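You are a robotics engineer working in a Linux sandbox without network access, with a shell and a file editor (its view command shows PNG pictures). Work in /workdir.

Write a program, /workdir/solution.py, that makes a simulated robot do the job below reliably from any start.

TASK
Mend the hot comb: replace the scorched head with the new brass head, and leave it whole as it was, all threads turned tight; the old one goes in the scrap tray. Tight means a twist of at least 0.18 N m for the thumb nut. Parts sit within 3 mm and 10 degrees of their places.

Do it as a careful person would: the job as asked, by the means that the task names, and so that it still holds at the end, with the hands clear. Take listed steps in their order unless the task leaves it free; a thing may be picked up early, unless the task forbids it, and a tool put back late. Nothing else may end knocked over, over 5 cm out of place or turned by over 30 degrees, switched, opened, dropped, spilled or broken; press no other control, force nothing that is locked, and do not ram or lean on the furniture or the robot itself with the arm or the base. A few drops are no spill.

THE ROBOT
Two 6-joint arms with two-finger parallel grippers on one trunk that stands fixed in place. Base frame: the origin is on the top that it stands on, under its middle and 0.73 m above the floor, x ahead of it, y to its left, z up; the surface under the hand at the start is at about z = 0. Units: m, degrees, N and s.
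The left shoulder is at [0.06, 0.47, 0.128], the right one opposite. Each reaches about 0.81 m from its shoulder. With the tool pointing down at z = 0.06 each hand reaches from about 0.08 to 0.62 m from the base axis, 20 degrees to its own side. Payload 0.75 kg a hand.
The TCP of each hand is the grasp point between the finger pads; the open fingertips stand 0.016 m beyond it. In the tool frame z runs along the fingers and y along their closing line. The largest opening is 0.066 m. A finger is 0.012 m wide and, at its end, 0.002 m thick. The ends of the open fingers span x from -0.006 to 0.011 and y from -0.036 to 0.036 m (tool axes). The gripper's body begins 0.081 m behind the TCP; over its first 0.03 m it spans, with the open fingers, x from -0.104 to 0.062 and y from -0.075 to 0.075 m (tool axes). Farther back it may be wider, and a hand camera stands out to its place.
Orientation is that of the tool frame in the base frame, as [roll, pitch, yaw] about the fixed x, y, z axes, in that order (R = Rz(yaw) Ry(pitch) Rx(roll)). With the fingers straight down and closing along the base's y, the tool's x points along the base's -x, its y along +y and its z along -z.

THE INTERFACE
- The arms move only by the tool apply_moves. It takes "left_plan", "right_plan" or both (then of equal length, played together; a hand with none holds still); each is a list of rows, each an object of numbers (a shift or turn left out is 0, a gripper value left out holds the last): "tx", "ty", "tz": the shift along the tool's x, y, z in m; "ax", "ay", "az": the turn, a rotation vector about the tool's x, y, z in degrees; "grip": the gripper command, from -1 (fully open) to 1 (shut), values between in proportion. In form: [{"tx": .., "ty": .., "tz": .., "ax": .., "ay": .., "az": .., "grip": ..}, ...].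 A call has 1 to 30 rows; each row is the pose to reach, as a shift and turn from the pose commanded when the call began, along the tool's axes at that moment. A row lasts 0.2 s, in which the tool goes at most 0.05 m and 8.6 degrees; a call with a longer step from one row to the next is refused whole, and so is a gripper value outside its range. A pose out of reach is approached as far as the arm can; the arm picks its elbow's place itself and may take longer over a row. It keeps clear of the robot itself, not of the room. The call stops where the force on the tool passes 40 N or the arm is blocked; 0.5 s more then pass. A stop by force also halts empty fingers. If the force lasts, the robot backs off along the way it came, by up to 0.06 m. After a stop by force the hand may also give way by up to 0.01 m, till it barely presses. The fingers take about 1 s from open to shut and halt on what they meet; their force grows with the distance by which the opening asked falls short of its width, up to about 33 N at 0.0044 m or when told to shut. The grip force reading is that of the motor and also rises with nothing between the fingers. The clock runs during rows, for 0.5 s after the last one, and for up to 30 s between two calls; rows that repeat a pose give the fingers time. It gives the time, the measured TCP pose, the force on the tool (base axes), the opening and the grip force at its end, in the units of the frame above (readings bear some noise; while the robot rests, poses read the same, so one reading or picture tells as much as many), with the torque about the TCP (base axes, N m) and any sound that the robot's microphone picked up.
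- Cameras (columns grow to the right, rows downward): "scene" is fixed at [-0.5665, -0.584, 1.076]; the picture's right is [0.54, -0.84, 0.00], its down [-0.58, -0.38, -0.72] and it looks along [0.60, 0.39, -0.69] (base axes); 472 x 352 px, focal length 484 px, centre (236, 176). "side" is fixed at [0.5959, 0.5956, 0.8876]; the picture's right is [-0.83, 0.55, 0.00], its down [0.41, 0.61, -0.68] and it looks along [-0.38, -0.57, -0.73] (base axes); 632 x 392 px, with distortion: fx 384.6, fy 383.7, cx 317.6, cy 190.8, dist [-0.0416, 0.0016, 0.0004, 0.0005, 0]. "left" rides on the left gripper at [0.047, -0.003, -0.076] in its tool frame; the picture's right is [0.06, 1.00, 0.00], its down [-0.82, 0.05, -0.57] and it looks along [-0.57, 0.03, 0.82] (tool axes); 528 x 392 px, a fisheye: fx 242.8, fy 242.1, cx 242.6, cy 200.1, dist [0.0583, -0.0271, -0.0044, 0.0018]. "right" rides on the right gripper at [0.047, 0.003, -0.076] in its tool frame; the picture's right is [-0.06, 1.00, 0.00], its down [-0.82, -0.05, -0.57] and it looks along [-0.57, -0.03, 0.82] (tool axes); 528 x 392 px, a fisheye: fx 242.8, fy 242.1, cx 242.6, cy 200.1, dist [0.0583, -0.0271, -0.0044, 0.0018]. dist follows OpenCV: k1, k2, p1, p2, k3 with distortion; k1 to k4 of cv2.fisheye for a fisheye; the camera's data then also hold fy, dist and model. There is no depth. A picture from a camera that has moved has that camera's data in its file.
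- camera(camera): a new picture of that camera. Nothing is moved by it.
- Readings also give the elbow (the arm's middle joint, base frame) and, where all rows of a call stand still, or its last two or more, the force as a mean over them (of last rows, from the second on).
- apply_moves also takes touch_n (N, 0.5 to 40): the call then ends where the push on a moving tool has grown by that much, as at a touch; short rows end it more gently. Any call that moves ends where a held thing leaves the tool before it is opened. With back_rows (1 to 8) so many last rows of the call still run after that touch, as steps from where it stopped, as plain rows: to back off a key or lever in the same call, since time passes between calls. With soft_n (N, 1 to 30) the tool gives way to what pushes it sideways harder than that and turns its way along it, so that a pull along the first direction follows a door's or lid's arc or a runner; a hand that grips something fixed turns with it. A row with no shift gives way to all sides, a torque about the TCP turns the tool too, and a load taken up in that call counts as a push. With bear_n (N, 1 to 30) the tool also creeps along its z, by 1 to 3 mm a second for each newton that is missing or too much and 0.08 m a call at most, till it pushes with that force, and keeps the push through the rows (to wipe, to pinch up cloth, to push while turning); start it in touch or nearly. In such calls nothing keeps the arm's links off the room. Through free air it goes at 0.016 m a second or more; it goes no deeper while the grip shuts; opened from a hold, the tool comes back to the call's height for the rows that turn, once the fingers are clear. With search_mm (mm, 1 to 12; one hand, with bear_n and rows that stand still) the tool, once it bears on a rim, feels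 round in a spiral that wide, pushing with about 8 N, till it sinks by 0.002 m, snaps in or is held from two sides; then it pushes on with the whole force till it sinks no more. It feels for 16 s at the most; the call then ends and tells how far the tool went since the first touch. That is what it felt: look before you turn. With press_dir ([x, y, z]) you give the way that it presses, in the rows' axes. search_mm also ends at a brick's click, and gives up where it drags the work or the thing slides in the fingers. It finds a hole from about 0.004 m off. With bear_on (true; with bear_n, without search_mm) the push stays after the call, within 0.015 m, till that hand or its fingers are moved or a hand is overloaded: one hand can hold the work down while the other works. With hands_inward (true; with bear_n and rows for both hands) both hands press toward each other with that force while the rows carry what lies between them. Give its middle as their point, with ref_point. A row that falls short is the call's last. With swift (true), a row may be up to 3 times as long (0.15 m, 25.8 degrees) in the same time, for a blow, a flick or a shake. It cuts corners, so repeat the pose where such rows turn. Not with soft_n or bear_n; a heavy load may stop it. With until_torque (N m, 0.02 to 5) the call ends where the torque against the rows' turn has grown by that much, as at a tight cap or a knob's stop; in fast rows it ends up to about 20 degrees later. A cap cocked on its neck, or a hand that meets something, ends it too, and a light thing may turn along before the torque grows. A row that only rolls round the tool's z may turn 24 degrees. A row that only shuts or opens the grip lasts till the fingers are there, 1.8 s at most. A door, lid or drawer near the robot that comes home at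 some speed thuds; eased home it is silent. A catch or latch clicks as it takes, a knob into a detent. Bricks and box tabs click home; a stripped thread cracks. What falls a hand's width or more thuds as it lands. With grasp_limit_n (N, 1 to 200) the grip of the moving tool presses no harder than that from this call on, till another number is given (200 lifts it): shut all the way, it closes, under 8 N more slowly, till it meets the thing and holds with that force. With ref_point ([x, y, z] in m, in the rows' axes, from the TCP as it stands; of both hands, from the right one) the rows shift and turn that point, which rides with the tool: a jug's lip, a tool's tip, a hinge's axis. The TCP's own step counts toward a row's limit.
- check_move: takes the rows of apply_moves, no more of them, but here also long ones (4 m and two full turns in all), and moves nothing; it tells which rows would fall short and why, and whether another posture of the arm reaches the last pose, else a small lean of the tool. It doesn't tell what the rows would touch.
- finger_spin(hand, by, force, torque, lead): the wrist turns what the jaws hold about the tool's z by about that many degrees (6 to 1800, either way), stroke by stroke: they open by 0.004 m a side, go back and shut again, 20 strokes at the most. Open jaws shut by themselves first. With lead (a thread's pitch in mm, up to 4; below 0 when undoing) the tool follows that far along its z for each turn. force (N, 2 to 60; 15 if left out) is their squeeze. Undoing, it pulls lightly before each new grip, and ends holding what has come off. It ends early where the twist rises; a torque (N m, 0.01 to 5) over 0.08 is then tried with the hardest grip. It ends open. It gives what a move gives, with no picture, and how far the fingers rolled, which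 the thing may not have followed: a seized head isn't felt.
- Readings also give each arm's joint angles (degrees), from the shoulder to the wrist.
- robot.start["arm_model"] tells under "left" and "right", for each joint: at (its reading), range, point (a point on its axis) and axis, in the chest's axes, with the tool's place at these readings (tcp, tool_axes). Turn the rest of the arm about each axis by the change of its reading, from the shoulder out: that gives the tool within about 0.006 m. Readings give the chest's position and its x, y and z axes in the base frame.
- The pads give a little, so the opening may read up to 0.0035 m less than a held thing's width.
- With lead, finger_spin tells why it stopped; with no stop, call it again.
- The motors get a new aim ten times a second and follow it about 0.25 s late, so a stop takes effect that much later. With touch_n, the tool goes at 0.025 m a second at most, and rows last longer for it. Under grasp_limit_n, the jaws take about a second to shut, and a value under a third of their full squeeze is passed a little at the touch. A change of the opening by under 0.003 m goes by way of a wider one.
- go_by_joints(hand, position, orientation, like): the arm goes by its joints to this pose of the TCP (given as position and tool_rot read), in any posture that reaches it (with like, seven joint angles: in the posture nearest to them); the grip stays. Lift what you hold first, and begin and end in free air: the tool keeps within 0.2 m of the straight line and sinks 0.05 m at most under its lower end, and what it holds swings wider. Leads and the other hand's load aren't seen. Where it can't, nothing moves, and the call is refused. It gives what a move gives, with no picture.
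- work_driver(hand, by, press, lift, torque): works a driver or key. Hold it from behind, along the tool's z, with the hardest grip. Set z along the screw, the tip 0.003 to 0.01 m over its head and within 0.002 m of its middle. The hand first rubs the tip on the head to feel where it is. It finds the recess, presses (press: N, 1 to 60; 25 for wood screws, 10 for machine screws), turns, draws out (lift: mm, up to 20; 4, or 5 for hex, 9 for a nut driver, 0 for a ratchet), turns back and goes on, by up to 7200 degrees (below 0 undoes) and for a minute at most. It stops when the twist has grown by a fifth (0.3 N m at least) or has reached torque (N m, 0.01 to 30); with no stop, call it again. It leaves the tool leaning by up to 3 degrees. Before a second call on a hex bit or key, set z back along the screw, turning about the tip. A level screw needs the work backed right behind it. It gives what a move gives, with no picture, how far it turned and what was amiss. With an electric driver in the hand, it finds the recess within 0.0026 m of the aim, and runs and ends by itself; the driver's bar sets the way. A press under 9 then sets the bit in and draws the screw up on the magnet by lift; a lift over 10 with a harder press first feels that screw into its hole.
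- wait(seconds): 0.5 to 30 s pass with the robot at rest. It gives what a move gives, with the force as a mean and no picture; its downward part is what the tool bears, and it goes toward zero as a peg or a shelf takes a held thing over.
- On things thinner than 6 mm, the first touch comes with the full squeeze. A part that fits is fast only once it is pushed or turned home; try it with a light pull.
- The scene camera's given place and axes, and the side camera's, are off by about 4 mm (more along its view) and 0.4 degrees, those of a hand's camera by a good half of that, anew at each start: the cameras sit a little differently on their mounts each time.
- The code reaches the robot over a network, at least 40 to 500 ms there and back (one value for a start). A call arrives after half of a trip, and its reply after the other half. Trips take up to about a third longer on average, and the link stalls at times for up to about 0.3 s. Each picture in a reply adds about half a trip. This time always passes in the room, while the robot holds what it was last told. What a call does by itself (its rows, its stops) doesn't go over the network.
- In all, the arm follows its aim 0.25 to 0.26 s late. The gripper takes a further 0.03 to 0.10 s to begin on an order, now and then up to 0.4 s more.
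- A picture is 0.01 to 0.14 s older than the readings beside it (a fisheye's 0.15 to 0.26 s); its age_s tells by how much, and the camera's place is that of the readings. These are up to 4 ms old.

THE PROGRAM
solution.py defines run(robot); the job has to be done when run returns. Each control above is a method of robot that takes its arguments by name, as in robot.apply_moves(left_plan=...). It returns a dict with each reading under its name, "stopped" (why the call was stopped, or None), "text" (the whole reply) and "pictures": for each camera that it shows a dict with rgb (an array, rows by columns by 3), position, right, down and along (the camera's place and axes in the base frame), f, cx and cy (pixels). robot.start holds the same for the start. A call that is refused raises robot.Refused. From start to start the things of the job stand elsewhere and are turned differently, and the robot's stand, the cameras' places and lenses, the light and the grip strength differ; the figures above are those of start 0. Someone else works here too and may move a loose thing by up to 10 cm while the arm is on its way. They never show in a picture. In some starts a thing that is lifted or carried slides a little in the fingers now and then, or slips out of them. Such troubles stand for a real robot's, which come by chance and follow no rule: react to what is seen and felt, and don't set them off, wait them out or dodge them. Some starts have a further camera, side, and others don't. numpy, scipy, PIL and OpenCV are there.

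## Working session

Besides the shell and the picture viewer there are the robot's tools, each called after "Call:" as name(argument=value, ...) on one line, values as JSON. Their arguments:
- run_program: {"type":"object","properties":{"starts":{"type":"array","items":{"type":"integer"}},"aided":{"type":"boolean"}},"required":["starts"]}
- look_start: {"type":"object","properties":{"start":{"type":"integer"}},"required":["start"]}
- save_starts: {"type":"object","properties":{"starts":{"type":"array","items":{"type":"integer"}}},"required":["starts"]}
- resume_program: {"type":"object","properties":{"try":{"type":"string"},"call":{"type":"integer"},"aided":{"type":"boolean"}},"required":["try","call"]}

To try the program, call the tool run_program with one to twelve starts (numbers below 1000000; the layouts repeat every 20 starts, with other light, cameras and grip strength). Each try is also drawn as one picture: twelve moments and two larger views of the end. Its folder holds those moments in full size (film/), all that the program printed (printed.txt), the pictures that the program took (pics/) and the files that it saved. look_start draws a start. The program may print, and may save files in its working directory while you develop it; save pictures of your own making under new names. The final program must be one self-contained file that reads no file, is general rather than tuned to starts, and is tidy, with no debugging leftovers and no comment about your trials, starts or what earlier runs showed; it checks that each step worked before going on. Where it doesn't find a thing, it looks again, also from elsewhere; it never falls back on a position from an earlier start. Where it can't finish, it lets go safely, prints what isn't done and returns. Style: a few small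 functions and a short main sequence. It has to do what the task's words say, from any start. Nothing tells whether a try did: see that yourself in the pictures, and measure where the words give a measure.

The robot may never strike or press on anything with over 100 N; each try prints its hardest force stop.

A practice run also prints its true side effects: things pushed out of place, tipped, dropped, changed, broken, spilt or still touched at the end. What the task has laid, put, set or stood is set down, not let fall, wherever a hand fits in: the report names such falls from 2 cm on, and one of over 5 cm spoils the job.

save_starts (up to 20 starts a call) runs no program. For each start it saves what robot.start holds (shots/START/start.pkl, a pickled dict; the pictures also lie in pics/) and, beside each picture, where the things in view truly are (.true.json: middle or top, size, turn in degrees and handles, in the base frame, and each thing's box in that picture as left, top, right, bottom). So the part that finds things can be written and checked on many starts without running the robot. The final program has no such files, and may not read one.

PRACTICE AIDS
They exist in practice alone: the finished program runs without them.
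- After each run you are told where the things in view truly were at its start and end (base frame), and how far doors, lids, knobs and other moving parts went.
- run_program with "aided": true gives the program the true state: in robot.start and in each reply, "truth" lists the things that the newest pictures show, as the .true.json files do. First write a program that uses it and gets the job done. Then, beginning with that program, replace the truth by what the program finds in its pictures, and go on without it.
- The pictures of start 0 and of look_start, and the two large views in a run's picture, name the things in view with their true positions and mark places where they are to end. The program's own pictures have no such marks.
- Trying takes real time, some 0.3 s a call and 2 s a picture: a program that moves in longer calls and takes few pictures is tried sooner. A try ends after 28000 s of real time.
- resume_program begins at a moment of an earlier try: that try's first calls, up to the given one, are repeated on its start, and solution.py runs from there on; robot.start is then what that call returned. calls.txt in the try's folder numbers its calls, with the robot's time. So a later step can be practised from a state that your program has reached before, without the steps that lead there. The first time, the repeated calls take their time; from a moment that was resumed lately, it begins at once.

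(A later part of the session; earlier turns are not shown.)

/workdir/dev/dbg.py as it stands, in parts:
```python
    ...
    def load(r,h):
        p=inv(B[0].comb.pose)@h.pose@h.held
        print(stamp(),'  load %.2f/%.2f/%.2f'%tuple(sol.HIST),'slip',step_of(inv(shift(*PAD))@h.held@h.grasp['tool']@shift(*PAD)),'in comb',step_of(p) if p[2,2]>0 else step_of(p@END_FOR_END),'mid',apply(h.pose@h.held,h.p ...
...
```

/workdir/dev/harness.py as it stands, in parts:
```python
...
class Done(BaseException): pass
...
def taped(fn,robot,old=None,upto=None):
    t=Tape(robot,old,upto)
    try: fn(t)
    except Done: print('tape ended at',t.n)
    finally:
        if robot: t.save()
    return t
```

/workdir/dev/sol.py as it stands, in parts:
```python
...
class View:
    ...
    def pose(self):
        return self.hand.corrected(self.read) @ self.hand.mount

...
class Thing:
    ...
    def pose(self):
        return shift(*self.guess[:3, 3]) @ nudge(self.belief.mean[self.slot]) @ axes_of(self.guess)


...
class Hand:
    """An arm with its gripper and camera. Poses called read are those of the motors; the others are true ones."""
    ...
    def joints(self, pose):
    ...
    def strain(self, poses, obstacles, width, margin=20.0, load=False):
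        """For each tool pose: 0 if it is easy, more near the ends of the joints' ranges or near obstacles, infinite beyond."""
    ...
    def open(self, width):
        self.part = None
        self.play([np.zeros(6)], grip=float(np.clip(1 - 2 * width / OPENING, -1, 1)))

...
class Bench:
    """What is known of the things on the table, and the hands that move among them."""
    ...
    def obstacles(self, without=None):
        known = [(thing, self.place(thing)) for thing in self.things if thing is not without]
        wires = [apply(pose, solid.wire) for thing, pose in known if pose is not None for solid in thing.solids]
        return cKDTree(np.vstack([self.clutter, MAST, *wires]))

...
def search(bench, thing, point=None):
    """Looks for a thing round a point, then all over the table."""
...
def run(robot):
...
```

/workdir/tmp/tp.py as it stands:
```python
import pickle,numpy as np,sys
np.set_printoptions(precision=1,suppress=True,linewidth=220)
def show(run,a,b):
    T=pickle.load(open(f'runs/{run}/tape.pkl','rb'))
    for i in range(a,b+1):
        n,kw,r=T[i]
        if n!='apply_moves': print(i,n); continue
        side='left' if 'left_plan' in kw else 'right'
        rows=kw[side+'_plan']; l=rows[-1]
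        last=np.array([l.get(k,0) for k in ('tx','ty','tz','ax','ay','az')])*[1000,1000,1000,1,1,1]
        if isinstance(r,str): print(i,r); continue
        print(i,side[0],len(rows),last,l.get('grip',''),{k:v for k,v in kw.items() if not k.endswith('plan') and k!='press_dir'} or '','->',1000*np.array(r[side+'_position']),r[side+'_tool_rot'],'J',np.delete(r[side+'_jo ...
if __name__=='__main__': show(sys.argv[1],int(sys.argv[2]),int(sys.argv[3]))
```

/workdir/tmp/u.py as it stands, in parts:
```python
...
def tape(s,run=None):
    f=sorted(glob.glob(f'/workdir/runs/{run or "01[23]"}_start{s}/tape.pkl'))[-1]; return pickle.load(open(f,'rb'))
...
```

```bash
cd /workdir; python tmp/tp.py 022_start130 300 331 | cut -c1-260;  awk -F'[][]' '$2>=296 && $2<=316' runs/022_start130/log.txt | cut -c1-220
```

```text
300 camera
301 r 4 [0. 0. 0. 0. 0. 0.]  {'bear_n': 5} -> [139.  -45.8 246.2] [-178.1, 22.3, -100.8] J [80.6 -0.7 90.3 -2.7 68.2  2.3] F [0.5, 6.9, 10.6] w 0.0242 
302 r 1 [0. 0. 0. 0. 0. 0.] -0.3393939393939396  -> [138.6 -45.7 246.2] [-178.3, 22.3, -100.9] J [80.6 -0.7 90.3 -2.5 68.2  2.2] F [-0.3, -1.6, -1.2] w 0.0441 
303 r 8 [ -1.6  -3.5 -69.4   0.2  -0.    0.5]   -> [135.2 -71.  296.5] [-178.1, 20.3, -101.5] J [80.6 -3.4 83.3 -2.7 80.   2.4] F [-0.1, 1.4, -5.3] w 0.0441 
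304 r 1 [0. 0. 0. 0. 0. 0.] -1.0  -> [134.6 -71.3 299.2] [-178.2, 20.8, -101.5] J [80.7 -3.7 83.2 -2.6 79.8  2.4] F [0.5, 0.1, -3.3] w 0.0659 
305 camera
306 r 4 [-3.   1.  -7.3  0.1  0.1 -1.5]   -> [134.3 -72.7 307.7] [-177.6, 20.9, -100.1] J [80.7 -3.8 81.7 -2.7 81.3  1.1] F [-0.4, -1.9, -4.2] w 0.0659 
307 camera
308 r 6 [-4.2  4.2 64.7  0.2 17.2 -0.4]   -> [136.9 -44.8 255.1] [-177.4, 4.3, -100.3] J [81.  11.9 69.5 -2.7 94.3  1. ] F [-1.5, -8.3, -4.3] w 0.0659 
309 r 4 [  0.   0.   0.   0.   0. -90.]   -> [136.4 -44.7 254.4] [-176.0, -2.5, -10.6] J [ 81.   12.2  69.3  -2.7  94.6 -88.8] F [-0.6, -4.1, -2.4] w 0.0659 
310 camera
311 r 8 [  0.   0.   0.   0.   0. 180.]   -> [136.7 -44.3 254.9] [175.9, 2.7, 170.0] J [81.  12.2 69.1 -2.7 94.6 90.6] F [-1.1, -5.2, -2.6] w 0.0659 
312 camera
313 r 4 [  0.   0.   0.   0.   0. -90.]   -> [136.6 -44.  254.9] [-177.4, 4.2, -100.7] J [81.1 12.3 69.  -2.7 94.6  1.5] F [-0.9, -4.9, -2.4] w 0.0659 
314 camera
315 r 2 [ 1.1 -0.3  7.9 -0.1  3.6 -0.2]   -> [136.4 -45.1 246.9] [-177.4, 0.9, -100.1] J [81.1 14.3 67.5 -2.7 97.3  0.8] F [-1.4, -9.0, -5.0] w 0.0659 
316 r 2 [-0.2 -0.8  3.4 -0.1  0.3  0.5]   -> [136.7 -44.5 244.4] [-177.5, 0.4, -100.4] J [80.9 14.7 67.5 -2.5 97.5  1. ] F [-2.0, -5.4, -0.9] w 0.0659 
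317 r 2 [ 0.6 -0.9  3.4  0.  -0.2  0.2]   -> [136.8 -43.8 240.7] [-177.7, 0.5, -100.6] J [80.9 14.7 68.1 -2.4 96.7  1.2] F [-0.2, 3.9, 3.1] w 0.0659 
318 r 1 [0. 0. 0. 0. 0. 0.] -0.2727272727272727  -> [136.8 -44.1 240.6] [-177.7, 0.4, -100.8] J [80.9 14.7 68.1 -2.4 96.8  1.3] F [-1.1, -4.2, -1.4] w 0.0421 
319 r 7 [   0.     0.     0.     0.     0.  -161.4]   -> [138.7 -43.7 239.8] [177.9, -1.3, 60.1] J [  80.7   14.7   68.3   -2.5   96.5 -159.7] F [0.7, 0.4, 0.9] w 0.0421 
320 r 2 [-1.6  0.9 -0.6 -0.  -0.  -0. ]   -> [138.8 -44.  239.4] [177.8, -1.2, 60.4] J [  80.7   14.7   68.4   -2.5   96.5 -160.1] F [0.7, 6.2, 2.4] w 0.0421 
321 r 2 [-3.4  1.9 -1.7  0.1  0.1  0.3]   -> [138.8 -47.5 235.7] [177.6, -0.4, 60.4] J [  80.5   14.5   69.5   -2.4   96.5 -160.1] F [2.0, 12.0, 4.0] w 0.0421 
322 r 2 [-0.3  0.3 -4.3  0.  -0.   0. ]   -> [139.2 -49.1 236.5] [177.5, -0.2, 60.4] J [  80.5   14.4   69.5   -2.4   96.8 -160.2] F [0.2, 2.5, -2.5] w 0.0421 
323 r 2 [ 0.7 -0.7 -3.7  0.  -0.   0. ]   -> [139.1 -49.2 241.9] [177.6, -0.4, 60.3] J [  80.5   14.3   68.5   -2.4   97.6 -160.2] F [-0.1, 0.0, -3.9] w 0.0421 
324 r 1 [0. 0. 0. 0. 0. 0.] 1.0  -> [137.7 -48.6 241.8] [177.6, -0.5, 60.5] J [  80.7   14.3   68.5   -2.5   97.5 -160.2] F [-0.2, 3.5, -0.4] w 0.0257 
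325 r 14 [  0.   0.   0.   0.   0. 320.]  {'until_torque': 0.1} -> [135.7 -47.8 246.9] [177.8, 0.6, 100.9] J [ 80.9  14.2  67.7  -2.3  97.9 159.6] F [-0.1, 4.0, 0.2] w 0.0257 
326 r 1 [0. 0. 0. 0. 0. 0.] -0.2727272727272727  -> [136.7 -48.  247. ] [177.8, 0.6, 100.4] J [ 80.7  14.2  67.7  -2.3  97.9 160. ] F [0.0, 5.8, 2.5] w 0.0417 
327 r 14 [   0.    0.    0.    0.    0. -320.]   -> [138.1 -48.8 246.6] [177.7, -0.9, 59.7] J [  80.6   14.1   67.9   -2.5   97.9 -159.4] F [0.4, 4.8, 2.0] w 0.0417 
328 r 2 [ 0.6 -0.1  3.1 -0.   0.  -0. ]   -> [138.5 -48.1 246. ] [177.7, -1.2, 59.9] J [  80.6   14.1   68.1   -2.6   97.5 -159.6] F [0.4, 6.6, 3.4] w 0.0417 
329 r 2 [ 0.2 -0.1  4.9 -0.  -0.3  0.1]   -> [138.6 -48.  240.5] [177.7, -1.0, 59.9] J [  80.6   14.1   69.1   -2.5   96.7 -159.6] F [2.0, 6.0, 2.9] w 0.0417 
330 r 1 [0. 0. 0. 0. 0. 0.] 1.0  -> [138.1 -47.8 240.4] [178.0, -0.9, 60.0] J [  80.5   14.1   69.1   -2.2   96.6 -159.7] F [-0.8, 2.6, 0.5] w 0.0055 
331 r 1 [0. 0. 0. 0. 0. 0.] 0.2272727272727273  -> [138.2 -47.5 240.6] [178.0, -1.0, 60.0] J [  80.5   14.1   69.1   -2.2   96.5 -159.7] F [1.4, 4.6, 2.6] w 0.0254 
[297]   approach [-0.1 -0.3  1.5  0.3  0.2 -0.1]  t 545.6 p [138.2 -51.2 253.9] w 24.2 F [1.4, 7.7, 2.7] M [-0.23, 0.07, 0.02]  
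[298]   load 0.58/0.57/0.57 slip [-0.3 -0.1  1.1  0.3  0.1 -1.3] in comb [ -0.4   0.5 231.3   0.3  -0.4  -0.1] mid [138.5 -49.9 241.5] truth [138 -51 242] y-124.0 t1
[298]   see comb 0.71 |x| 0.7 at [138.  -49.    0.3] yaw -100.5 dhand [-0.2 -0.2  0.  -0.   0.   0. ]
[299]   press (5,) {'rows': 8} t 548.8 p [139.8 -51.  248.6] w 24.2 F [0.9, 6.5, 3.0] M [-0.21, 0.0, 0.02]  
[300]   load 0.53/0.53/0.53 slip [-0.4 -0.1  1.1  0.4  0.  -1.6] in comb [ -1.3   2.1 226.    0.5   0.8  -0.1] mid [140.1 -49.4 236.2] truth [140 -50 237] y-124.0 t1
[300]   see comb 0.68 |x| 0.8 at [138.  -49.1   0.3] yaw -100.5 dhand [ 0.1  0.3 -0.1  0.  -0.  -0. ]
[301]   press (5,) {'rows': 4} t 551.4 p [139.8 -50.7 246.9] w 24.2 F [0.5, 6.9, 10.6] M [-0.43, -0.01, -0.04]  
[305]   on rod thumb nut 225.28459131206594 col 0.70 truth [140 -50 235] y-124.0 t0
[307]   see comb 0.65 |x| 0.7 at [138.  -49.1   0.2] yaw -100.5 dhand [ 0.5 -0.3 -0.  -0.  -0.   0. ]
[309]   roll (-90,)  t 563.2 p [137.3 -48.1 256.7] w 65.9 F [-0.6, -4.1, -2.4] M [-0.1, 0.02, -0.01]  
[310]   see comb 0.70 |x| 1.4 at [138.  -49.1   0.2] yaw -100.5 dhand [ 0.6  0.1 -0.1 -0.  -0.1  0.3]
[311]   roll (180,)  t 566.3 p [134.9 -48.9 257.1] w 65.9 F [-1.1, -5.2, -2.6] M [0.06, -0.04, 0.0]  
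[312]   see comb 0.66 |x| 1.2 at [138.  -49.1   0.3] yaw -100.5 dhand [ 0.  -0.2  0.5 -0.   0.  -0.2]
[313]   roll (-90,)  t 568.4 p [136.8 -49.  256.6] w 65.9 F [-0.9, -4.9, -2.4] M [0.07, 0.0, 0.01]  
[314]   see comb 0.67 |x| 1.2 at [138.  -49.    0.3] yaw -100.5 dhand [-0.2 -0.3  0.3 -0.   0.  -0.3]
```

```bash
cd /workdir; python tmp/tp.py 022_start132 242 246 | cut -c1-600; python tmp/tp.py 022_start128 215 220 | cut -c1-500
```

```text
242 r 4 [-0.   0.4 36.   0.7 -0.1  0.6]   -> [ 217.  -431.8   40.3] [-178.2, 38.8, -67.2] J [ -21.7   -5.5  147.6   30.1   69.  -152.8] F [1.3, -1.2, 4.1] w 0.0506 
243 camera
244 r 3 [-1.1  0.7 20.1  0.  -0.   0.2]   -> [ 216.7 -431.7   40.1] [-178.2, 38.9, -67.3] J [ -21.7   -5.5  147.6   30.1   69.  -152.8] F [0.6, -0.8, 4.2] w 0.0506 
245 r 3 [  0.7  -0.3 -13.9   0.   -0.   -0.1]   -> [ 215.2 -437.2   47.9] [-179.0, 39.7, -67.6] J [ -23.3   -6.1  146.5   28.8   71.9 -152.5] F [0.6, 1.8, -6.1] w 0.0506 
246 r 1 [0. 0. 0. 0. 0. 0.] 1.0  -> [ 215.5 -437.6   48.1] [-179.4, 39.5, -68.3] J [ -23.3   -6.2  146.5   28.7   71.9 -151.8] F [-1.5, 0.3, -4.6] w 0.0 
215 camera
216 l 16 [  56.7  135.  -217.6  -13.9   11.9  -25.8]   -> [313.   87.6 338.6] [-175.6, 28.3, 111.6] J [ 51.2   5.   67.   12.4  82.2 -17.3] F [7.2, -8.4, 6.4] w 0.0655 
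217 l 16 [ 221.4  132.4 -119.5  -15.8   16.5  -44.9]   -> [353.7 371.  331.6] [-176.2, 8.1, 157.2] J [ 15.5 -11.4  82.9   4.9 101.   -6.4] F [7.8, -2.8, 5.0] w 0.0655 
218 l 9 [ 87.7  69.8 -10.5  -5.3   7.9 -23.1]   -> [300.1 470.6 326.2] [-179.8, -0.4, 179.7] J [ -0.4 -19.3  90.9   0.3 108.9  -0.7] F [6.0, -0.1, 4.4] w 0.0655 
219 r 16 [228.3 112.4 229.6   5.6 -21.8 -11.8]   -> [ 137.9 -179.5  221.8] [-176.8, 23.2, 178.9] J [ 90.1 -10.4 105.9 -23.   88.6  93.2] F [0.9, -5.2, -3.0] w 0.0655 stopped in row 15 (right hand): the force on the tool passed its limit at 54 N (the readings are from after the stop); the commanded pose is now the m
220 r 14 [199.1 -65.5  74.9 -14.7  -5.8 -25.5]   -> [ -18.6 -244.5   81.7] [-179.7, 28.2, -152.5] J [131.6 -10.9 136.8 -30.2  65.1 119.8] F [-0.8, -0.3, 2.9] w 0.0655 
```

```bash
cd /workdir; python - <<'E'
import pickle
T=pickle.load(open('runs/022_start132/tape.pkl','rb'))
for i in (242,244): print([l for l in T[i][2]['text'].split('\n') if not l.startswith(('left','right','chest','time'))])
am=T[0][2]['arm_model']['right']; print(am['range'] if 'range' in am else am.keys())
E
grep -c 'slipped' runs/01[78]*/log.txt; for s in 129 139 125; do echo $s; grep -B7 'brass head slipped' runs/022_start$s/log.txt | grep -v ' see ' | cut -c1-230; done
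```

```text
[]
[]
[[-175.0, 175.0], [-104.0, 70.0], [0.0, 0.0], [2.0, 178.0], [-175.0, 175.0], [-105.0, 126.0], [-175.0, 175.0]]
runs/017_start45/log.txt:0
runs/017_start46/log.txt:0
runs/017_start50/log.txt:2
runs/017_start56/log.txt:0
runs/018_start60/log.txt:0
runs/018_start61/log.txt:0
runs/018_start62/log.txt:0
runs/018_start63/log.txt:0
runs/018_start69/log.txt:0
runs/018_start72/log.txt:0
runs/018_start76/log.txt:0
runs/018_start79/log.txt:0
129
[158]   press (4,) {'rows': 8} t 342.3 p [349.9 291.4  41.3] w 17.6 F [0.0, -1.1, 4.5] M [0.13, -0.26, 0.16]  
     opt inf     opt inf     opt 43.7     opt inf     opt 15.2     opt inf     opt inf[162] PLAN brass head right w 44.8 pick [ 471.  -141.2   15.1] lean -30 hd -37 goal [ 100. -100.   72.] lean 60 hd 18 DETOUR
[174]   approach [-1.5 -0.6 -2.2 -0.3  0.1 -0. ]  t 370.2 p [ 472.  -146.9   16.3] w 66.0 F [14.2, 5.5, -1.3] M [-0.18, 0.21, 0.15]  
[175]   shut ()  t 372.0 p [ 470.2 -144.2   16.4] w 44.0 F [6.8, 4.0, -0.3] M [0.06, 0.08, 0.02]  
[177] MISHAP ('the brass head slipped out of the fingers',) 
Setback: the brass head slipped out of the fingers.
--
[195] find brass head 2 True [ 504.5 -143.8    9.2] [ 466.9 -136.4    6.4] truth [ 477 -136    7] y-123.0 t90
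     opt inf     opt inf     opt 43.6     opt inf     opt 16.4     opt inf     opt inf[195] PLAN brass head right w 44.8 pick [ 466.8 -136.5   15. ] lean -30 hd -31 goal [ 100. -100.   72.] lean 60 hd 18 DETOUR
[205]   approach [-0.8 -0.2 -2.1 -0.2 -0.2 -0.1]  t 440.9 p [ 468.7 -138.4   16.5] w 66.0 F [16.2, 7.6, -3.0] M [-0.1, 0.19, 0.14]  
[206]   shut ()  t 442.7 p [ 467.9 -137.4   17. ] w 44.0 F [12.2, 6.6, 0.5] M [0.06, 0.15, 0.04]  
[209]   load 0.79/0.79/0.79 slip [-0.3  0.   1.2  0.1  0.9 -0.1] in comb [150.  240.5  37.5  89.6  -5.7 -23.9] mid [ 464.4 -138.4   36. ] truth [ 474 -136   36] y-122.0 t90
[210] MISHAP ('the brass head slipped out of the fingers',) 
Setback: the brass head slipped out of the fingers.
139
[163]   press (4,) {'rows': 8} t 373.4 p [371.8 180.   40.8] w 17.8 F [-1.7, -0.2, 4.3] M [0.0, -0.02, 0.17]  
     opt inf     opt inf     opt 43.5     opt inf     opt inf     opt inf     opt inf[167] PLAN brass head right w 44.8 pick [ 140.9 -131.6   17.5] lean 15 hd 130 goal [ 460.  -310.     9.2] lean 15 hd -0 DETOUR
[180]   approach [-0.9  0.4 -0.3  0.1 -0.1 -0.2]  t 407.6 p [ 139.6 -129.8   18.4] w 65.9 F [-1.0, -1.2, 5.9] M [0.14, -0.22, -0.04]  
[181]   shut ()  t 409.6 p [ 141.2 -129.2   18.3] w 44.0 F [0.5, 1.4, 4.7] M [0.07, 0.01, 0.0]  
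[183] MISHAP ('the brass head slipped out of the fingers',) 
Setback: the brass head slipped out of the fingers.
--
     opt inf     opt 15.8     opt 43.5     opt inf     opt 15.3     opt inf     opt inf[223] PLAN brass head right w 44.8 pick [ 424.7 -322.    15.1] lean -30 hd 0 goal [ 520. -190.   72.] lean 60 hd -12 DETOUR
[232]   approach [ 0.1 -0.6 -2.4 -0.2 -0.3 -0.3]  t 515.3 p [ 426.  -323.    17.3] w 64.0 F [12.1, 3.6, -0.7] M [-0.21, 0.2, 0.12]  
[233]   shut ()  t 517.3 p [ 425.2 -323.8   17.3] w 44.0 F [8.8, 1.8, -0.2] M [-0.1, 0.18, 0.02]  
[236]   load 0.77/0.77/0.78 slip [-0.5 -0.1  0.4 -0.3  0.  -0.5] in comb [201.2 172.5  41.7  87.6  17.7  -1.6] mid [ 421.4 -322.9   39. ] truth [ 412 -325   38] y-90.0 t91
[237] MISHAP ('the brass head slipped out of the fingers',) 
Setback: the brass head slipped out of the fingers.
125
[168]   press (4,) {'rows': 8} t 353.5 p [298.7 174.6  39.4] w 17.7 F [-0.9, -0.3, 6.0] M [-0.19, 0.03, -0.08]  
     opt inf     opt inf     opt 43.3     opt inf     opt 15.0     opt inf     opt inf[172] PLAN brass head right w 44.8 pick [ 299.4 -157.8   14.9] lean -30 hd -105 goal [ 100. -130.   72.] lean 60 hd 18 DETOUR
[188]   approach [ 3.   2.7 -0.6 -0.9  2.1  0.2]  t 384.9 p [ 304.3 -156.8   17. ] w 65.8 F [3.0, -4.5, 16.3] M [0.11, 0.62, 0.48]  
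[189]   shut ()  t 386.6 p [ 301.  -155.4   17.3] w 43.9 F [0.1, -3.9, 13.9] M [0.23, 0.51, 0.2]  
[191] MISHAP ('the brass head slipped out of the fingers',) 
Setback: the brass head slipped out of the fingers.
```

```bash
cd /workdir; cat tmp/grab.py; for s in 018_start60 018_start69 018_start79 017_start45; do echo $s; grep -A8 'PLAN brass head.*w 44' runs/$s/log.txt | grep -v ' see ' | cut -c1-200 | head -8; done
```

```text
# python tmp/grab.py TAG START...  replays with the frozen code and saves, for each picture, plain data of the view + beliefs
import sys,pickle,io,contextlib,glob
tag=sys.argv[1]; sys.path.insert(0,f'/workdir/old/{tag}')
import sol, harness, numpy as np
from sol import inv
for s in sys.argv[2:]:
    rec=[]; T=[]; B=[]
    def wrap(obj,name,fn):
        f=getattr(obj,name); f=getattr(f,'orig',f)
        def g(*a,**k): return fn(f,*a,**k)
        g.orig=f; setattr(obj,name,g)
    def init(f,b,r): f(b,r); B.append(b)
    wrap(sol.Bench,'__init__',init)
    def load(f,h):
        e=dict(kind='load',part=h.part.name,grasped=h.grasped,held0=h.held,side=h.side,mount=h.mount,given=h.given_mount,grasp=h.part.grasps[h.grasp],stack={p.name:z for p,z in B[0].stack.items()})
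        try: return f(h)
        finally:
            e.update(n=T[0].n,held=h.held,pose=h.pose,width=h.width,comb=B[0].comb.pose,truth=dict(T[0].truth)); rec.append(e)
    wrap(sol.Hand,'look_past_load',load)
    def conf(f,b,view,thing):
        th=b.comb if thing in b.stack else thing; before=inv(view.pose)@th.pose
        r=f(b,view,thing); h=view.hand
        rec.append(dict(kind='see',n=T[0].n,thing=th.name,before=before,after=inv(view.pose)@th.pose,cam=view.pose,ok=r,side=h.side,mount=h.mount,given=h.given_mount,width=view.width,held=h.held if h.part else None,part=h.part and h.part.name,stack={p.name:z for p,z in b.stack.items()},truth=dict(T[0].truth)))
        return r
    wrap(sol.Bench,'confirm',conf)
    def main(t): T.append(t); sol.run(t)
    run=glob.glob(f'/workdir/runs/{tag}_start{s}')[0]
    with contextlib.redirect_stdout(io.StringIO()): harness.taped(main,None,run+'/tape.pkl')
    for e in rec: e['pic']=list(T[0].tape[e['n']][2]['pictures'].values())[0]; e['start']=int(s)
    pickle.dump(rec,open(run+'/rec.pkl','wb')); print(s,len(rec),T[0].n)
018_start60
     opt inf     opt inf     opt 43.9     opt inf     opt inf     opt inf     opt inf[172] PLAN brass head right w 44.8 pick [  88.9 -254.1   16.2] lean 0 hd 83 goal [ 340.  -280.     9.2] lean 0 hd -
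[184]   approach [-0.7  0.1 -0.2 -0.1 -0.  -0.2]  t 349.0 p [  89.1 -251.9   16.6] w 66.0 F [-1.1, 0.5, 6.5] M [-0.22, 0.12, 0.0]  
[185]   shut ()  t 350.7 p [  84.6 -251.4   16.8] w 43.9 F [-3.4, 2.1, 7.4] M [-0.17, 0.27, 0.03]  
[188]   load 0.68/0.73 slip [ 0. -0.  0.  0.  0. -0.] in comb [227.7 -69.6  42.2  57.7  75.5  62.9] mid [  88.1 -259.1   39.5] truth [  77 -264   38] y-8.0 t89
[191]   load 0.70/0.70 slip [ 0.   0.   0.1 -0.4  0.2  0.1] in comb [236.9 198.9  43.8  88.3  17.5  -2. ] mid [ 306.3 -290.2   40.1] truth [ 291 -294   39] y-90.0 t90
[195]   approach [ 0.3 -0.2  0.9  0.1 -0.   0. ]  t 365.0 p [ 303.7 -293.1   21.5] w 43.9 F [0.7, 1.0, 2.4] M [-0.14, 0.19, -0.05]  
[196]   press (4,) {'rows': 8} t 367.2 p [ 304.  -292.8   16.1] w 43.9 F [2.6, 0.3, 2.2] M [0.21, -0.12, 0.06]  
--
018_start69
     opt inf     opt inf     opt 43.6     opt inf     opt 14.9     opt inf     opt inf[163] PLAN brass head right w 44.8 pick [ 470.2 -154.6   15.1] lean -30 hd -39 goal [ 190. -190.   72.] lean 60 hd
[179]   approach [-3.1 -1.1 -5.4 -1.9 -1.2  1.6]  t 315.2 p [ 477.9 -158.1   18.2] w 64.0 F [5.4, -9.4, 16.0] M [0.02, -0.02, 0.05]  
[180]   shut ()  t 316.9 p [ 462.3 -131.4   17.6] w 43.9 F [10.2, 2.5, 13.1] M [-0.25, 0.06, 0.23]  
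[183]   load 0.42/0.43 slip [ 1.1  0.1 -0.4 -0.  -0.7  1.1] in comb [153.9 236.5  27.4  89.7 -13.1 -25.7] mid [ 466.2 -141.9   25.9] truth [ 452 -115   25] y-129.0 t91
[186]   load 0.47/0.47 slip [ 0.9  0.1 -0.1 -0.1 -0.8  0.8] in comb [252.6 -60.4  38.2   1.2   0.9  42.1] mid [ 198.  -200.4   72.9] truth [ 184 -178   57] y-54.0 t7
[189] MISHAP ('stopped in row 2 (right hand): the held thing left the tool; the commanded pose is now the measured one',)
Trying again: stopped in row 2 (right hand): the held thing left the tool; the commanded pose is now the measured one.
018_start79
     opt inf     opt inf     opt 43.6     opt inf     opt inf     opt inf     opt inf[161] PLAN brass head right w 44.8 pick [ 142.  -129.6   17.5] lean 15 hd -49 goal [ 490.  -280.     9.2] lean 15 h
[173]   approach [-0.1 -1.  -1.2 -0.   0.1 -0. ]  t 328.1 p [ 141.2 -129.5   18.9] w 65.9 F [-1.4, -2.5, 7.9] M [0.06, -0.11, -0.06]  
[174]   shut ()  t 329.8 p [ 144.3 -128.5   18.3] w 44.2 F [1.0, -4.1, 5.9] M [0.48, -0.09, 0.1]  
[177]   load 0.84/0.83 slip [ 0.4  0.  -0.8  0.4  0.7 -0. ] in comb [  71.1 -205.5   40.7   22.8  103.6   95.1] mid [ 140.7 -134.7   37.7] truth [ 136 -138   37] y40.0 t91
[183]   load 0.87/0.88 slip [ 0.5  0.1 -1.3  0.6  0.6 -0. ] in comb [160.2 130.4  45.  -88.6  13.7   5.5] mid [ 455.1 -281.7   42.5] truth [ 444 -287   41] y-105.0 t90
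[187]   approach [ 0.1  0.3  2.3 -0.3 -0.3  0. ]  t 355.2 p [ 449.6 -283.    22.1] w 44.2 F [-2.0, -0.5, 0.8] M [-0.08, -0.02, 0.04]  
[188]   press (4,) {'rows': 8} t 357.4 p [ 450.6 -282.7   18.6] w 44.2 F [4.0, 0.2, 7.7] M [-0.02, 0.0, 0.07]  
--
017_start45
     opt inf     opt inf     opt 43.3     opt inf     opt 14.9     opt inf     opt inf[162] PLAN brass head right w 44.8 pick [ 301.5 -157.3   14.8] lean -30 hd -104 goal [ 100. -160.   72.] lean 60 h
[174]   approach [ 0.1 -0.2  0.  -0.   0.4 -0.2]  t 334.1 p [ 302.3 -159.    15. ] w 65.9 F [-4.5, -4.0, 5.1] M [-0.05, -0.19, -0.08]  
[175]   shut ()  t 335.8 p [ 304.5 -159.7   14.7] w 43.9 F [-2.4, -3.7, 0.7] M [0.06, -0.02, -0.1]  
[178]   load 0.79/0.79 slip [ 1.3 -0.1  0.9 -0.7  0.2  0.2] in comb [ 31.7  82.7  38.7 -57.5  76.1 -64.8] mid [ 299.6 -160.9   37.4] truth [ 299 -162   38] y165.0 t91
[182]   load 0.87/0.87 slip [ 1.1 -0.1  1.  -1.1  0.7 -0.1] in comb [  99.1 -128.5   30.1   -0.4   -0.4   40.7] mid [ 108.5 -170.1   65.7] truth [ 109 -167   68] y-58.0 t180
[186]   approach [-0.7 -0.1 -1.1 -0.   0.1  0.1]  t 355.1 p [  97.8 -174.4   45.5] w 43.9 F [-0.2, 0.8, 2.0] M [0.0, -0.11, 0.03]  
[187]   press (4,) {'rows': 8} t 357.3 p [  97.7 -174.6   34.6] w 43.7 F [-1.4, -1.5, 10.9] M [-0.19, 0.13, 0.01]  
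```

```bash
cd /workdir; cat > tmp/slips.py <<'E'
import sys,re,glob,numpy as np
for f in sorted(glob.glob(f'runs/{sys.argv[1]}_start*/log.txt')):
    part=None; prev=None; out=[]; pressed=False
    for l in open(f):
        m=re.search(r'PLAN (.*?) (left|right) w (\S+)',l)
        if m: part=m.group(1)+' w'+m.group(3); prev=np.zeros(6); pressed=False
        if ' press ' in l: pressed=True
        m=re.search(r'^\[(\d+)\]   load (\S+) slip \[(.*?)\]',l)
        if m and prev is not None:
            s=np.array(m.group(3).split(),float); d=s-prev
            if not pressed and (np.abs(d[:3]).max()>3 or np.abs(d[3:]).max()>6): out.append(f'[{m.group(1)}] {part} {d.round().astype(int).tolist()}')
            prev=s
    print(f.split('/')[1],out)
E
python tmp/slips.py 022; cat > tmp/rp.py <<'E'
import sys,io,contextlib,pickle
sys.path.insert(0,'/workdir/old/022')
import sol,harness,numpy as np
from sol import *
np.set_printoptions(precision=1,suppress=True,linewidth=200)
T=[]
f=Hand.follow
def follow(h,poses,pace=30.0):
    if T[0].n>=218:
        b=B[0]; P=np.array(poses); s=h.strain(P,b.obstacles(),h.width,40)
        for p,c in zip(P,s): print(p[:3,3],h.joints(p).round(),'%.1f'%c,file=sys.stderr)
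        print('stack',{p.name:z for p,z in b.stack.items()},b.comb.pose[:3,3],file=sys.stderr)
        raise harness.Done()
    return f(h,poses,pace)
Hand.follow=follow
B=[]; i=Bench.__init__
def init(b,r): i(b,r); B.append(b)
Bench.__init__=init
def main(t): T.append(t); sol.run(t)
with contextlib.redirect_stdout(io.StringIO()): harness.taped(main,None,'/workdir/runs/022_start128/tape.pkl')
E
time python tmp/rp.py
```

```text
022_start120 []
022_start121 ['[154] scorched head w18.5 [4, 0, 1, 0, -1, 0]']
022_start122 []
022_start125 ['[98] thumb nut w26.0 [-3, 0, 4, 0, -1, -1]']
022_start126 ['[101] thumb nut w26.0 [0, 0, 3, 0, -1, -2]', '[133] heat guard w26.5 [0, 0, 1, 1, 0, 7]', '[215] brass head w18.5 [4, 0, -1, 0, 0, 1]']
022_start128 []
022_start129 ['[119] heat guard w26.5 [2, 0, -3, -1, 0, -3]']
022_start130 []
022_start132 []
022_start135 []
022_start136 ['[182] brass head w18.5 [4, 0, -2, 0, -6, -1]']
022_start139 ['[97] thumb nut w26.0 [0, 0, 4, 0, 2, -1]', '[297] brass head w18.5 [0, 0, 2, 0, -9, 1]'][ 299.2 -297.2  391.5] [ 37.   8.  50.  -2. 122.  37.] inf
[ 291.  -277.7  376.3] [ 42.   8.  54.  -3. 119.  41.] 0.9
[ 280.6 -259.3  360.8] [ 47.   7.  57.  -5. 117.  45.] 0.6
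[ 268.2 -242.1  344.9] [ 51.   7.  61.  -6. 114.  49.] 0.3
[ 254.  -226.4  328.9] [ 56.   7.  65.  -8. 111.  53.] 0.1
[ 238.2 -212.4  312.6] [ 61.   6.  69. -10. 108.  58.] 0.0
[ 221.1 -200.3  296.2] [ 66.   6.  73. -11. 105.  62.] 0.0
[ 202.8 -190.1  279.8] [ 71.   6.  76. -13. 102.  66.] 0.0
[ 183.7 -182.   263.4] [ 76.   5.  80. -14.  99.  70.] 0.0
[ 163.9 -176.   247.1] [ 80.   5.  84. -16.  96.  74.] 0.6
[ 143.8 -172.2  230.8] [ 85.   4.  88. -17.  93.  79.] 3.0
[ 123.6 -170.6  214.7] [ 90.   4.  92. -19.  91.  83.] 2.4
[ 103.6 -171.   198.8] [ 95.   4.  95. -20.  88.  87.] 0.5
[  83.9 -173.6  183. ] [100.   3.  99. -22.  85.  91.] 0.0
[  64.9 -178.2  167.5] [105.   3. 103. -23.  82.  95.] 0.0
[  46.8 -184.8  152.3] [109.   3. 107. -25.  79. 100.] 0.0
[  29.7 -193.1  137.3] [114.   2. 111. -26.  76. 104.] 0.0
[  14.  -203.2  122.5] [119.   2. 114. -28.  73. 108.] 0.0
[  -0.2 -214.8  108.1] [124.   2. 118. -30.  70. 112.] 0.0
[ -12.7 -227.7   94.1] [129.   1. 122. -31.  68. 116.] 0.0
[ -23.3 -241.8   80.3] [134.   1. 126. -33.  65. 121.] 0.0
[ -23.3 -241.8   80.3] [134.   1. 126. -33.  65. 121.] 0.0
stack {'brass head': np.float64(135.4745575801066)} [ 135.8 -122.4    0.1]

real	1m34.679s
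user	1m32.556s
sys	0m0.877s
```

```bash
cd /workdir; python tmp/tp.py 022_start128 120 219 | grep -E '^[0-9]+ r ' | tail -6 | cut -c1-200; python - <<'E'
import pickle,numpy as np
T=pickle.load(open('runs/022_start128/tape.pkl','rb'))
print(T[218][2]['right_position'])
for r in T[219][1]['right_plan']: print([round(1000*r[k]) for k in ('tx','ty','tz')],[round(r[k]) for k in ('ax','ay','az')])
E
```

```text
158 r 1 [0. 0. 0. 0. 0. 0.] -0.1393939393939394  -> [189.7 135.2  45.2] [178.3, 42.3, -58.4] J [ 67.5  44.9  65.8  45.   52.6 -77.8] F [0.2, -0.1, 3.1] w 0.0376 
159 r 8 [ -4.6   1.  -69.9  -0.   -0.2  -0.3]   -> [211.   98.8  83.3] [176.5, 41.7, -59.7] J [ 63.6  37.6  71.3  44.2  57.4 -78.2] F [5.3, 11.9, -3.1] w 0.0376 
160 r 1 [0. 0. 0. 0. 0. 0.] -1.0  -> [210.8  98.6  83.6] [176.5, 41.7, -59.7] J [ 63.6  37.5  71.4  44.2  57.5 -78.2] F [4.5, 9.8, -2.5] w 0.0655 
162 r 16 [  34.7   39.4 -304.2   15.8   19.7   60.7]   -> [ 310.  -113.6  288.1] [163.6, 8.6, -121.8] J [46.9 12.3 64.4 17.9 97.8 -9.2] F [3.0, 3.6, -1.5] w 0.0655 
163 r 15 [ 142.1  -46.  -143.3   19.3    0.2   58.8]   -> [ 297.2 -295.5  391.4] [179.4, -0.5, -179.6] J [ 35.8  -3.5  61.3   1.  122.3  35.9] F [0.6, 0.1, -3.4] w 0.0655 
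219 r 16 [228.3 112.4 229.6   5.6 -21.8 -11.8]   -> [ 137.9 -179.5  221.8] [-176.8, 23.2, 178.9] J [ 90.1 -10.4 105.9 -23.   88.6  93.2] F [0.9, -5.2, -3.0] w 0.0655 stopped in row 15 (right hand): th
[0.2949, -0.298, 0.396]
[0, 0, 0] [0, 0, 0]
[8, 19, 16] [1, 0, 0]
[18, 37, 32] [3, -1, 0]
[30, 54, 48] [4, -2, 0]
[44, 69, 65] [5, -3, 0]
[60, 82, 81] [7, -4, 0]
[76, 94, 98] [8, -6, -1]
[94, 104, 115] [8, -8, -2]
[113, 111, 132] [9, -10, -3]
[132, 117, 149] [9, -12, -4]
[152, 120, 165] [9, -14, -5]
[172, 121, 182] [8, -16, -6]
[191, 120, 198] [8, -18, -8]
[210, 117, 214] [7, -20, -10]
[228, 112, 230] [6, -22, -12]
[228, 112, 230] [6, -22, -12]
```

```bash
cd /workdir/runs; awk -F'[][]' '$2>=385 && $2<=450' 022_start139/log.txt | cut -c1-210 | grep -v 'see comb' | head -24; echo; grep -h 'on rod' 022_start*/log.txt | awk '{ $1=""; print }' | sed 's/\(\.[0-9]\)[0-9]*/\1/' | awk '/nut/' | cut -c1-70 | awk '{printf "%s/%s ",$5,$(NF-2)} END {print ""}'
```

```text
[385]   load 0.55/0.56/0.56 slip [ 0.2  0.   1.  -0.1  0.  -0.4] in comb [ -0.9 -24.5 252.2  -0.4   0.   60.3] mid [295.9 -78.1 262.6] truth [291 -80 262] y-46.0 t0
[387]   load 0.58/0.58/0.59 slip [ 0.2  0.1  1.   0.   0.1 -0.9] in comb [  4.2  22.5 256.2   1.    0.2  60.1] mid [341.2 -91.1 266.6] truth [336 -94 265] y-46.0 t1
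[391]   approach [ 0.7  0.1  0.6  0.2 -0.1  0. ]  t 809.0 p [319.6 -84.5 271. ] w 25.5 F [7.2, 9.5, 4.9] M [-0.18, 0.2, 0.07]  
[392]   load 0.55/0.56/0.56 slip [ 0.2  0.   0.9 -0.1  0.  -0.5] in comb [  0.5  -0.  248.2   0.1   0.2  59.6] mid [319.7 -83.6 258.5] truth [315 -86 258] y-47.0 t0
[395]   approach [ 0.1 -0.  -0.4  0.  -0.  -0. ]  t 814.1 p [319.8 -84.1 262.1] w 25.5 F [5.6, 8.2, 4.1] M [-0.25, 0.18, 0.03]  
[396]   load 0.54/0.54/0.54 slip [ 0.3  0.1  0.6 -0.3 -0.2  0.1] in comb [  0.4  -0.  239.6  -0.3   0.4  59.5] mid [319.8 -83.5 250. ] truth [315 -86 249] y-46.0 t0
[398]   approach [ 0.4  0.5  0.1  0.   0.1 -0.2]  t 817.8 p [319.2 -83.8 254.8] w 25.5 F [5.2, 6.0, 4.2] M [-0.12, 0.18, 0.01]  
[399]   load 0.53/0.54/0.54 slip [ 0.1  0.1  1.  -0.1 -0.3 -0.4] in comb [  0.   -0.4 232.    0.5  -0.2  60.6] mid [319.4 -83.  242.4] truth [314 -85 242] y-46.0 t1
[400]   press (5,) {'rows': 8} t 821.5 p [319.4 -83.6 252.9] w 25.5 F [4.2, 3.9, 7.7] M [-0.11, -0.06, 0.01]  
[401]   load 0.51/0.53/0.53 slip [ 0.3  0.1  0.8 -0.   0.1 -0.6] in comb [ -0.3  -0.  230.3   1.4  -0.   60.7] mid [319.7 -82.8 240.7] truth [314 -85 240] y-46.0 t1
[402]   press (7,) {'search_mm': 4} t 836.9 p [314.  -74.6 249.9] w 24.1 F [-0.5, -2.0, 6.2] M [0.17, -0.39, -0.05]  ['the right tool went since the first touch: [-0.0049, 0.0096, -0.0029]']
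[403]   load 0.29/0.57/0.41 slip [ 0.3  0.  -0.3 -0.1 13.7 -0.9] in comb [ -6.2  -6.3 228.4  -4.  -11.8  60.1] mid [314.5 -73.9 238.6] truth [309 -76 238] y-35.0 t13
[404]   press (7,) {'search_mm': 4} t 851.4 p [309.6 -67.  239.6] w 24.1 F [0.7, 0.7, 2.9] M [-0.03, -0.02, 0.0] stopped in row 6 (right hand): it sank and bears again, or is held from two sides; the commanded 
[405]   load 0.48/0.50/0.49 slip [-0.   0.1  0.   0.  13.8 -1.1] in comb [-12.9 -12.3 218.   -5.3 -12.1  61.1] mid [309.9 -66.  228.2] truth [305 -69 228] y-34.0 t14
[405] MISHAP ('the thumb nut went past the rod',) 
[406]   shut ()  t 853.9 p [309.7 -67.1 240. ] w 24.1 F [0.3, 0.4, 0.0] M [0.11, -0.06, 0.03]  
[410]   press (4,) {'rows': 8} t 865.1 p [ 339.7 -312.3   73.5] w 24.1 F [1.9, -0.4, 3.4] M [0.04, 0.22, 0.21]  
[411]   press (4,) {'rows': 8} t 867.6 p [ 339.5 -312.5   60.2] w 24.1 F [1.8, 0.1, 3.3] M [0.07, 0.22, 0.17]  
[412]   press (4,) {'rows': 8} t 870.1 p [ 339.5 -312.3   47.6] w 24.1 F [1.4, -0.2, 3.7] M [0.07, 0.21, 0.2]  
[413]   press (4,) {'rows': 8} t 872.6 p [ 338.3 -312.7   34.5] w 24.1 F [1.5, -0.5, 4.1] M [0.07, 0.22, 0.2]  
[414]   press (4,) {'rows': 8} t 875.1 p [ 338.3 -312.    21.6] w 24.1 F [3.1, -0.3, 3.7] M [0.09, 0.1, 0.14]  
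[415]   press (4,) {'rows': 8} t 877.5 p [ 338.8 -311.4   21.7] w 24.1 F [1.5, -0.4, 7.5] M [0.09, 0.14, 0.17]  
[422]   on rod thumb nut None col 0.89 truth [ 330 -311   10] y-40.0 t0
[425]   on rod thumb nut None col 0.89 truth [ 330 -311   10] y-40.0 t0

226.6/235] 226.6/235] 221.9/229] 223.1/229] 223.0/229] 222.7/229] 222.9/229] 224.0/229] 223.9/229] 224.6/229] 224.1/235] 226.3/235] 220.5/229] 223.7/235] 226.8/235] 220.1/229] 225.2/235] 223.5/235] 226.6/235] 219.7/229] 224.5/235] 225.6/235] 218.9/229] 223.6/235] 225.6/235] 219.0/229] 224.9/235] 225.2/235] 224.9/235] 224.5/235] 226.1/235] 220.7/229] 224.6/235] 226.2/235] 219.8/229] 224.2/235] None/10] None/10] 226.6/235] 220.4/229] 
```

```bash
cd /workdir/runs; for s in 120 121 122 125 126 128 129 130 132 135 136 139; do echo -n "$s: "; grep -E 'press|in comb' 022_start$s/log.txt | awk '/press/{ if ($0 ~ /search/) printf "S "; else printf "p " } /in comb/{ match($0,/in comb \[[^]]*\]/); s=substr($0,RSTART+9,RLENGTH-10); split(s,a," "); if (a[1]*a[1]+a[2]*a[2]<64 && a[3]<237) printf "(%.0f,%.0f,%.0f)",a[1],a[2],a[3] }'; echo; done | cut -c1-700
```

```text
120: p p p p p (1,-0,235)p (2,-0,211)p (1,-0,187)p (1,-0,174)p (2,-0,166)p (3,-0,154)p (2,-0,141)p (3,-0,135)p (0,0,232)p (0,-0,219)p (0,-0,219)S (1,1,208)p (1,0,233)p (1,-1,225)p 
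121: p p p (1,0,233)p (0,1,220)p (0,1,220)S (0,3,210)p (-0,3,198)p (-0,4,185)p (0,3,170)p (-0,2,148)p (0,3,136)p (-0,0,234)p (0,1,210)p (0,1,234)p (-2,2,224)p 
122: p p p (0,0,232)p (-0,-0,219)p (-0,-0,220)S (0,-2,158)p (-0,-2,144)p (-0,-2,136)p (0,-1,232)p (-0,-1,211)p (-2,-0,232)p (1,-1,226)p 
125: p p p (1,1,233)p (-0,0,222)p (-0,1,219)S (-1,3,202)p (-2,3,194)p (-2,3,184)p (-0,3,163)p (-1,3,140)p 
126: p p p p p p (-0,-0,234)p (0,1,230)p (2,1,217)p (2,1,193)p (2,1,172)p (2,1,158)p (2,1,146)p (2,1,136)p (1,0,233)p (1,0,211)p (-0,-0,231)p (-0,0,224)p 
128: p p p (-0,-1,232)p (0,-1,218)p (-0,-0,200)p (0,0,177)p (1,1,155)p (-0,0,134)p (-1,-0,232)p (-1,-1,231)S (1,2,208)p (0,0,231)p (-1,0,230)S (-1,2,225)p 
129: p p p p p p p (-1,-1,233)p (-1,-1,233)S (-0,-0,222)p (-0,-0,222)S (3,-1,156)p (3,-1,138)p (-3,1,236)(-0,2,232)p (-1,1,232)S (2,-0,220)p (1,-0,221)S (1,-2,210)p (-0,1,237)(-0,-0,233)p (2,0,225)p 
130: p p p (0,-0,233)p (0,1,208)p (-0,2,182)p (-0,2,161)p (0,2,138)p (-1,0,231)p (-0,2,211)p (-0,-0,237)(-0,0,231)p (-1,2,226)p 
132: p p p p (0,0,234)p (0,1,210)p (0,1,187)p (0,1,161)p (0,1,143)p (0,1,136)p 
135: p p p (0,-1,234)p (-0,-0,215)p (-0,0,193)p (-1,0,170)p (1,0,151)p (0,-0,138)p (1,-1,235)p (-1,-0,217)p (-1,0,208)p (0,1,232)p (-0,1,230)S (-3,1,225)p 
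136: p p p p (-0,2,233)p (-1,1,209)p (-1,1,181)p (-1,2,159)p (-2,1,142)p (0,2,135)p (1,0,232)p (-0,0,212)p (-1,0,207)p (-0,2,237)(0,-1,233)p (-0,-1,231)S (-0,1,226)p 
139: p p p p p p p (0,0,232)p (1,0,219)p (0,0,219)S (1,2,142)p (1,2,136)p (0,-0,231)p (-0,1,208)p (0,-0,232)p (-0,-0,230)S S p p p p p p (1,1,233)p (-1,1,230)S (-2,2,225)p 
```

```bash
cd /workdir; cat > tmp/rp2.py <<'E'
import sys,io,contextlib,pickle,cProfile,pstats
sys.path.insert(0,'/workdir/old/022')
import sol,harness,numpy as np
from sol import *
s=sys.argv[1]
T=[]; snaps=[]
f=Bench.measure_on_rod
def mor(b,view,part):
    robots=[h.robot for h in b.hands]
    for h in b.hands: h.robot=None
    snaps.append((T[0].n,pickle.dumps((b,view,part)),dict(T[0].truth)))
    for h,r in zip(b.hands,robots): h.robot=r
    f(b,view,part)
Bench.measure_on_rod=mor
def main(t): T.append(t); sol.run(t)
pr=cProfile.Profile(); pr.enable()
with contextlib.redirect_stdout(io.StringIO()): harness.taped(main,None,f'/workdir/runs/022_start{s}/tape.pkl',int(sys.argv[2]))
pr.disable(); pickle.dump(snaps,open(f'/workdir/runs/022_start{s}/mor.pkl','wb'))
pstats.Stats(pr).sort_stats('cumtime').print_stats(22)
E
export OMP_NUM_THREADS=1 OPENBLAS_NUM_THREADS=1; (timeout 560 python tmp/rp2.py 120 506 > tmp/o120.txt 2>&1 &) ; time timeout 560 python tmp/rp2.py 135 800 2>&1 | cut -c1-130 | tail -30; nproc
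```

```text
         36592675 function calls (35570015 primitive calls) in 139.515 seconds

   Ordered by: cumulative time
   List reduced from 538 to 22 due to restriction <22>

   ncalls  tottime  percall  cumtime  percall filename:lineno(function)
        1    0.000    0.000  139.515  139.515 /workdir/old/022/harness.py:40(taped)
        1    0.000    0.000  139.406  139.406 /workdir/tmp/rp2.py:15(main)
        1    0.000    0.000  139.406  139.406 /workdir/old/022/sol.py:1258(run)
        8    0.002    0.000  139.363   17.420 /workdir/old/022/sol.py:1239(insist)
      314    0.022    0.000  104.532    0.333 /workdir/old/022/sol.py:315(best_fit)
     1855    2.124    0.001   71.073    0.038 /workdir/old/022/sol.py:274(refine)
      195    0.022    0.000   65.287    0.335 /workdir/old/022/sol.py:383(learn)
    32086    0.016    0.000   63.633    0.002 {built-in method builtins.max}
     1987    0.009    0.000   63.606    0.032 /workdir/old/022/sol.py:317(<genexpr>)
        1    0.000    0.000   62.162   62.162 /workdir/old/022/sol.py:937(survey)
        3    0.002    0.001   55.357   18.452 /workdir/old/022/sol.py:774(find)
12877/7557    0.248    0.000   50.434    0.007 {built-in method builtins.sum}
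        3    0.000    0.000   47.369   15.790 /workdir/old/022/sol.py:1231(put_on)
      162    0.008    0.000   45.128    0.279 /workdir/old/022/sol.py:783(<genexpr>)
    13191    2.454    0.000   43.732    0.003 /workdir/old/022/sol.py:232(outline)
      314    1.885    0.006   40.885    0.130 /workdir/old/022/sol.py:300(likely_poses)
        3    0.000    0.000   40.034   13.345 /workdir/old/022/sol.py:1061(slide_on)
   916157   37.573    0.000   37.573    0.000 {method 'reduce' of 'numpy.ufunc' objects}
       37    0.008    0.000   36.821    0.995 /workdir/old/022/sol.py:713(look_past_load)
       27    0.001    0.000   35.443    1.313 /workdir/old/022/sol.py:1068(height)
   173657   11.818    0.000   23.222    0.000 /workdir/old/022/sol.py:110(hides)


1
real	2m20.221s
user	2m17.125s
sys	0m0.789s
```

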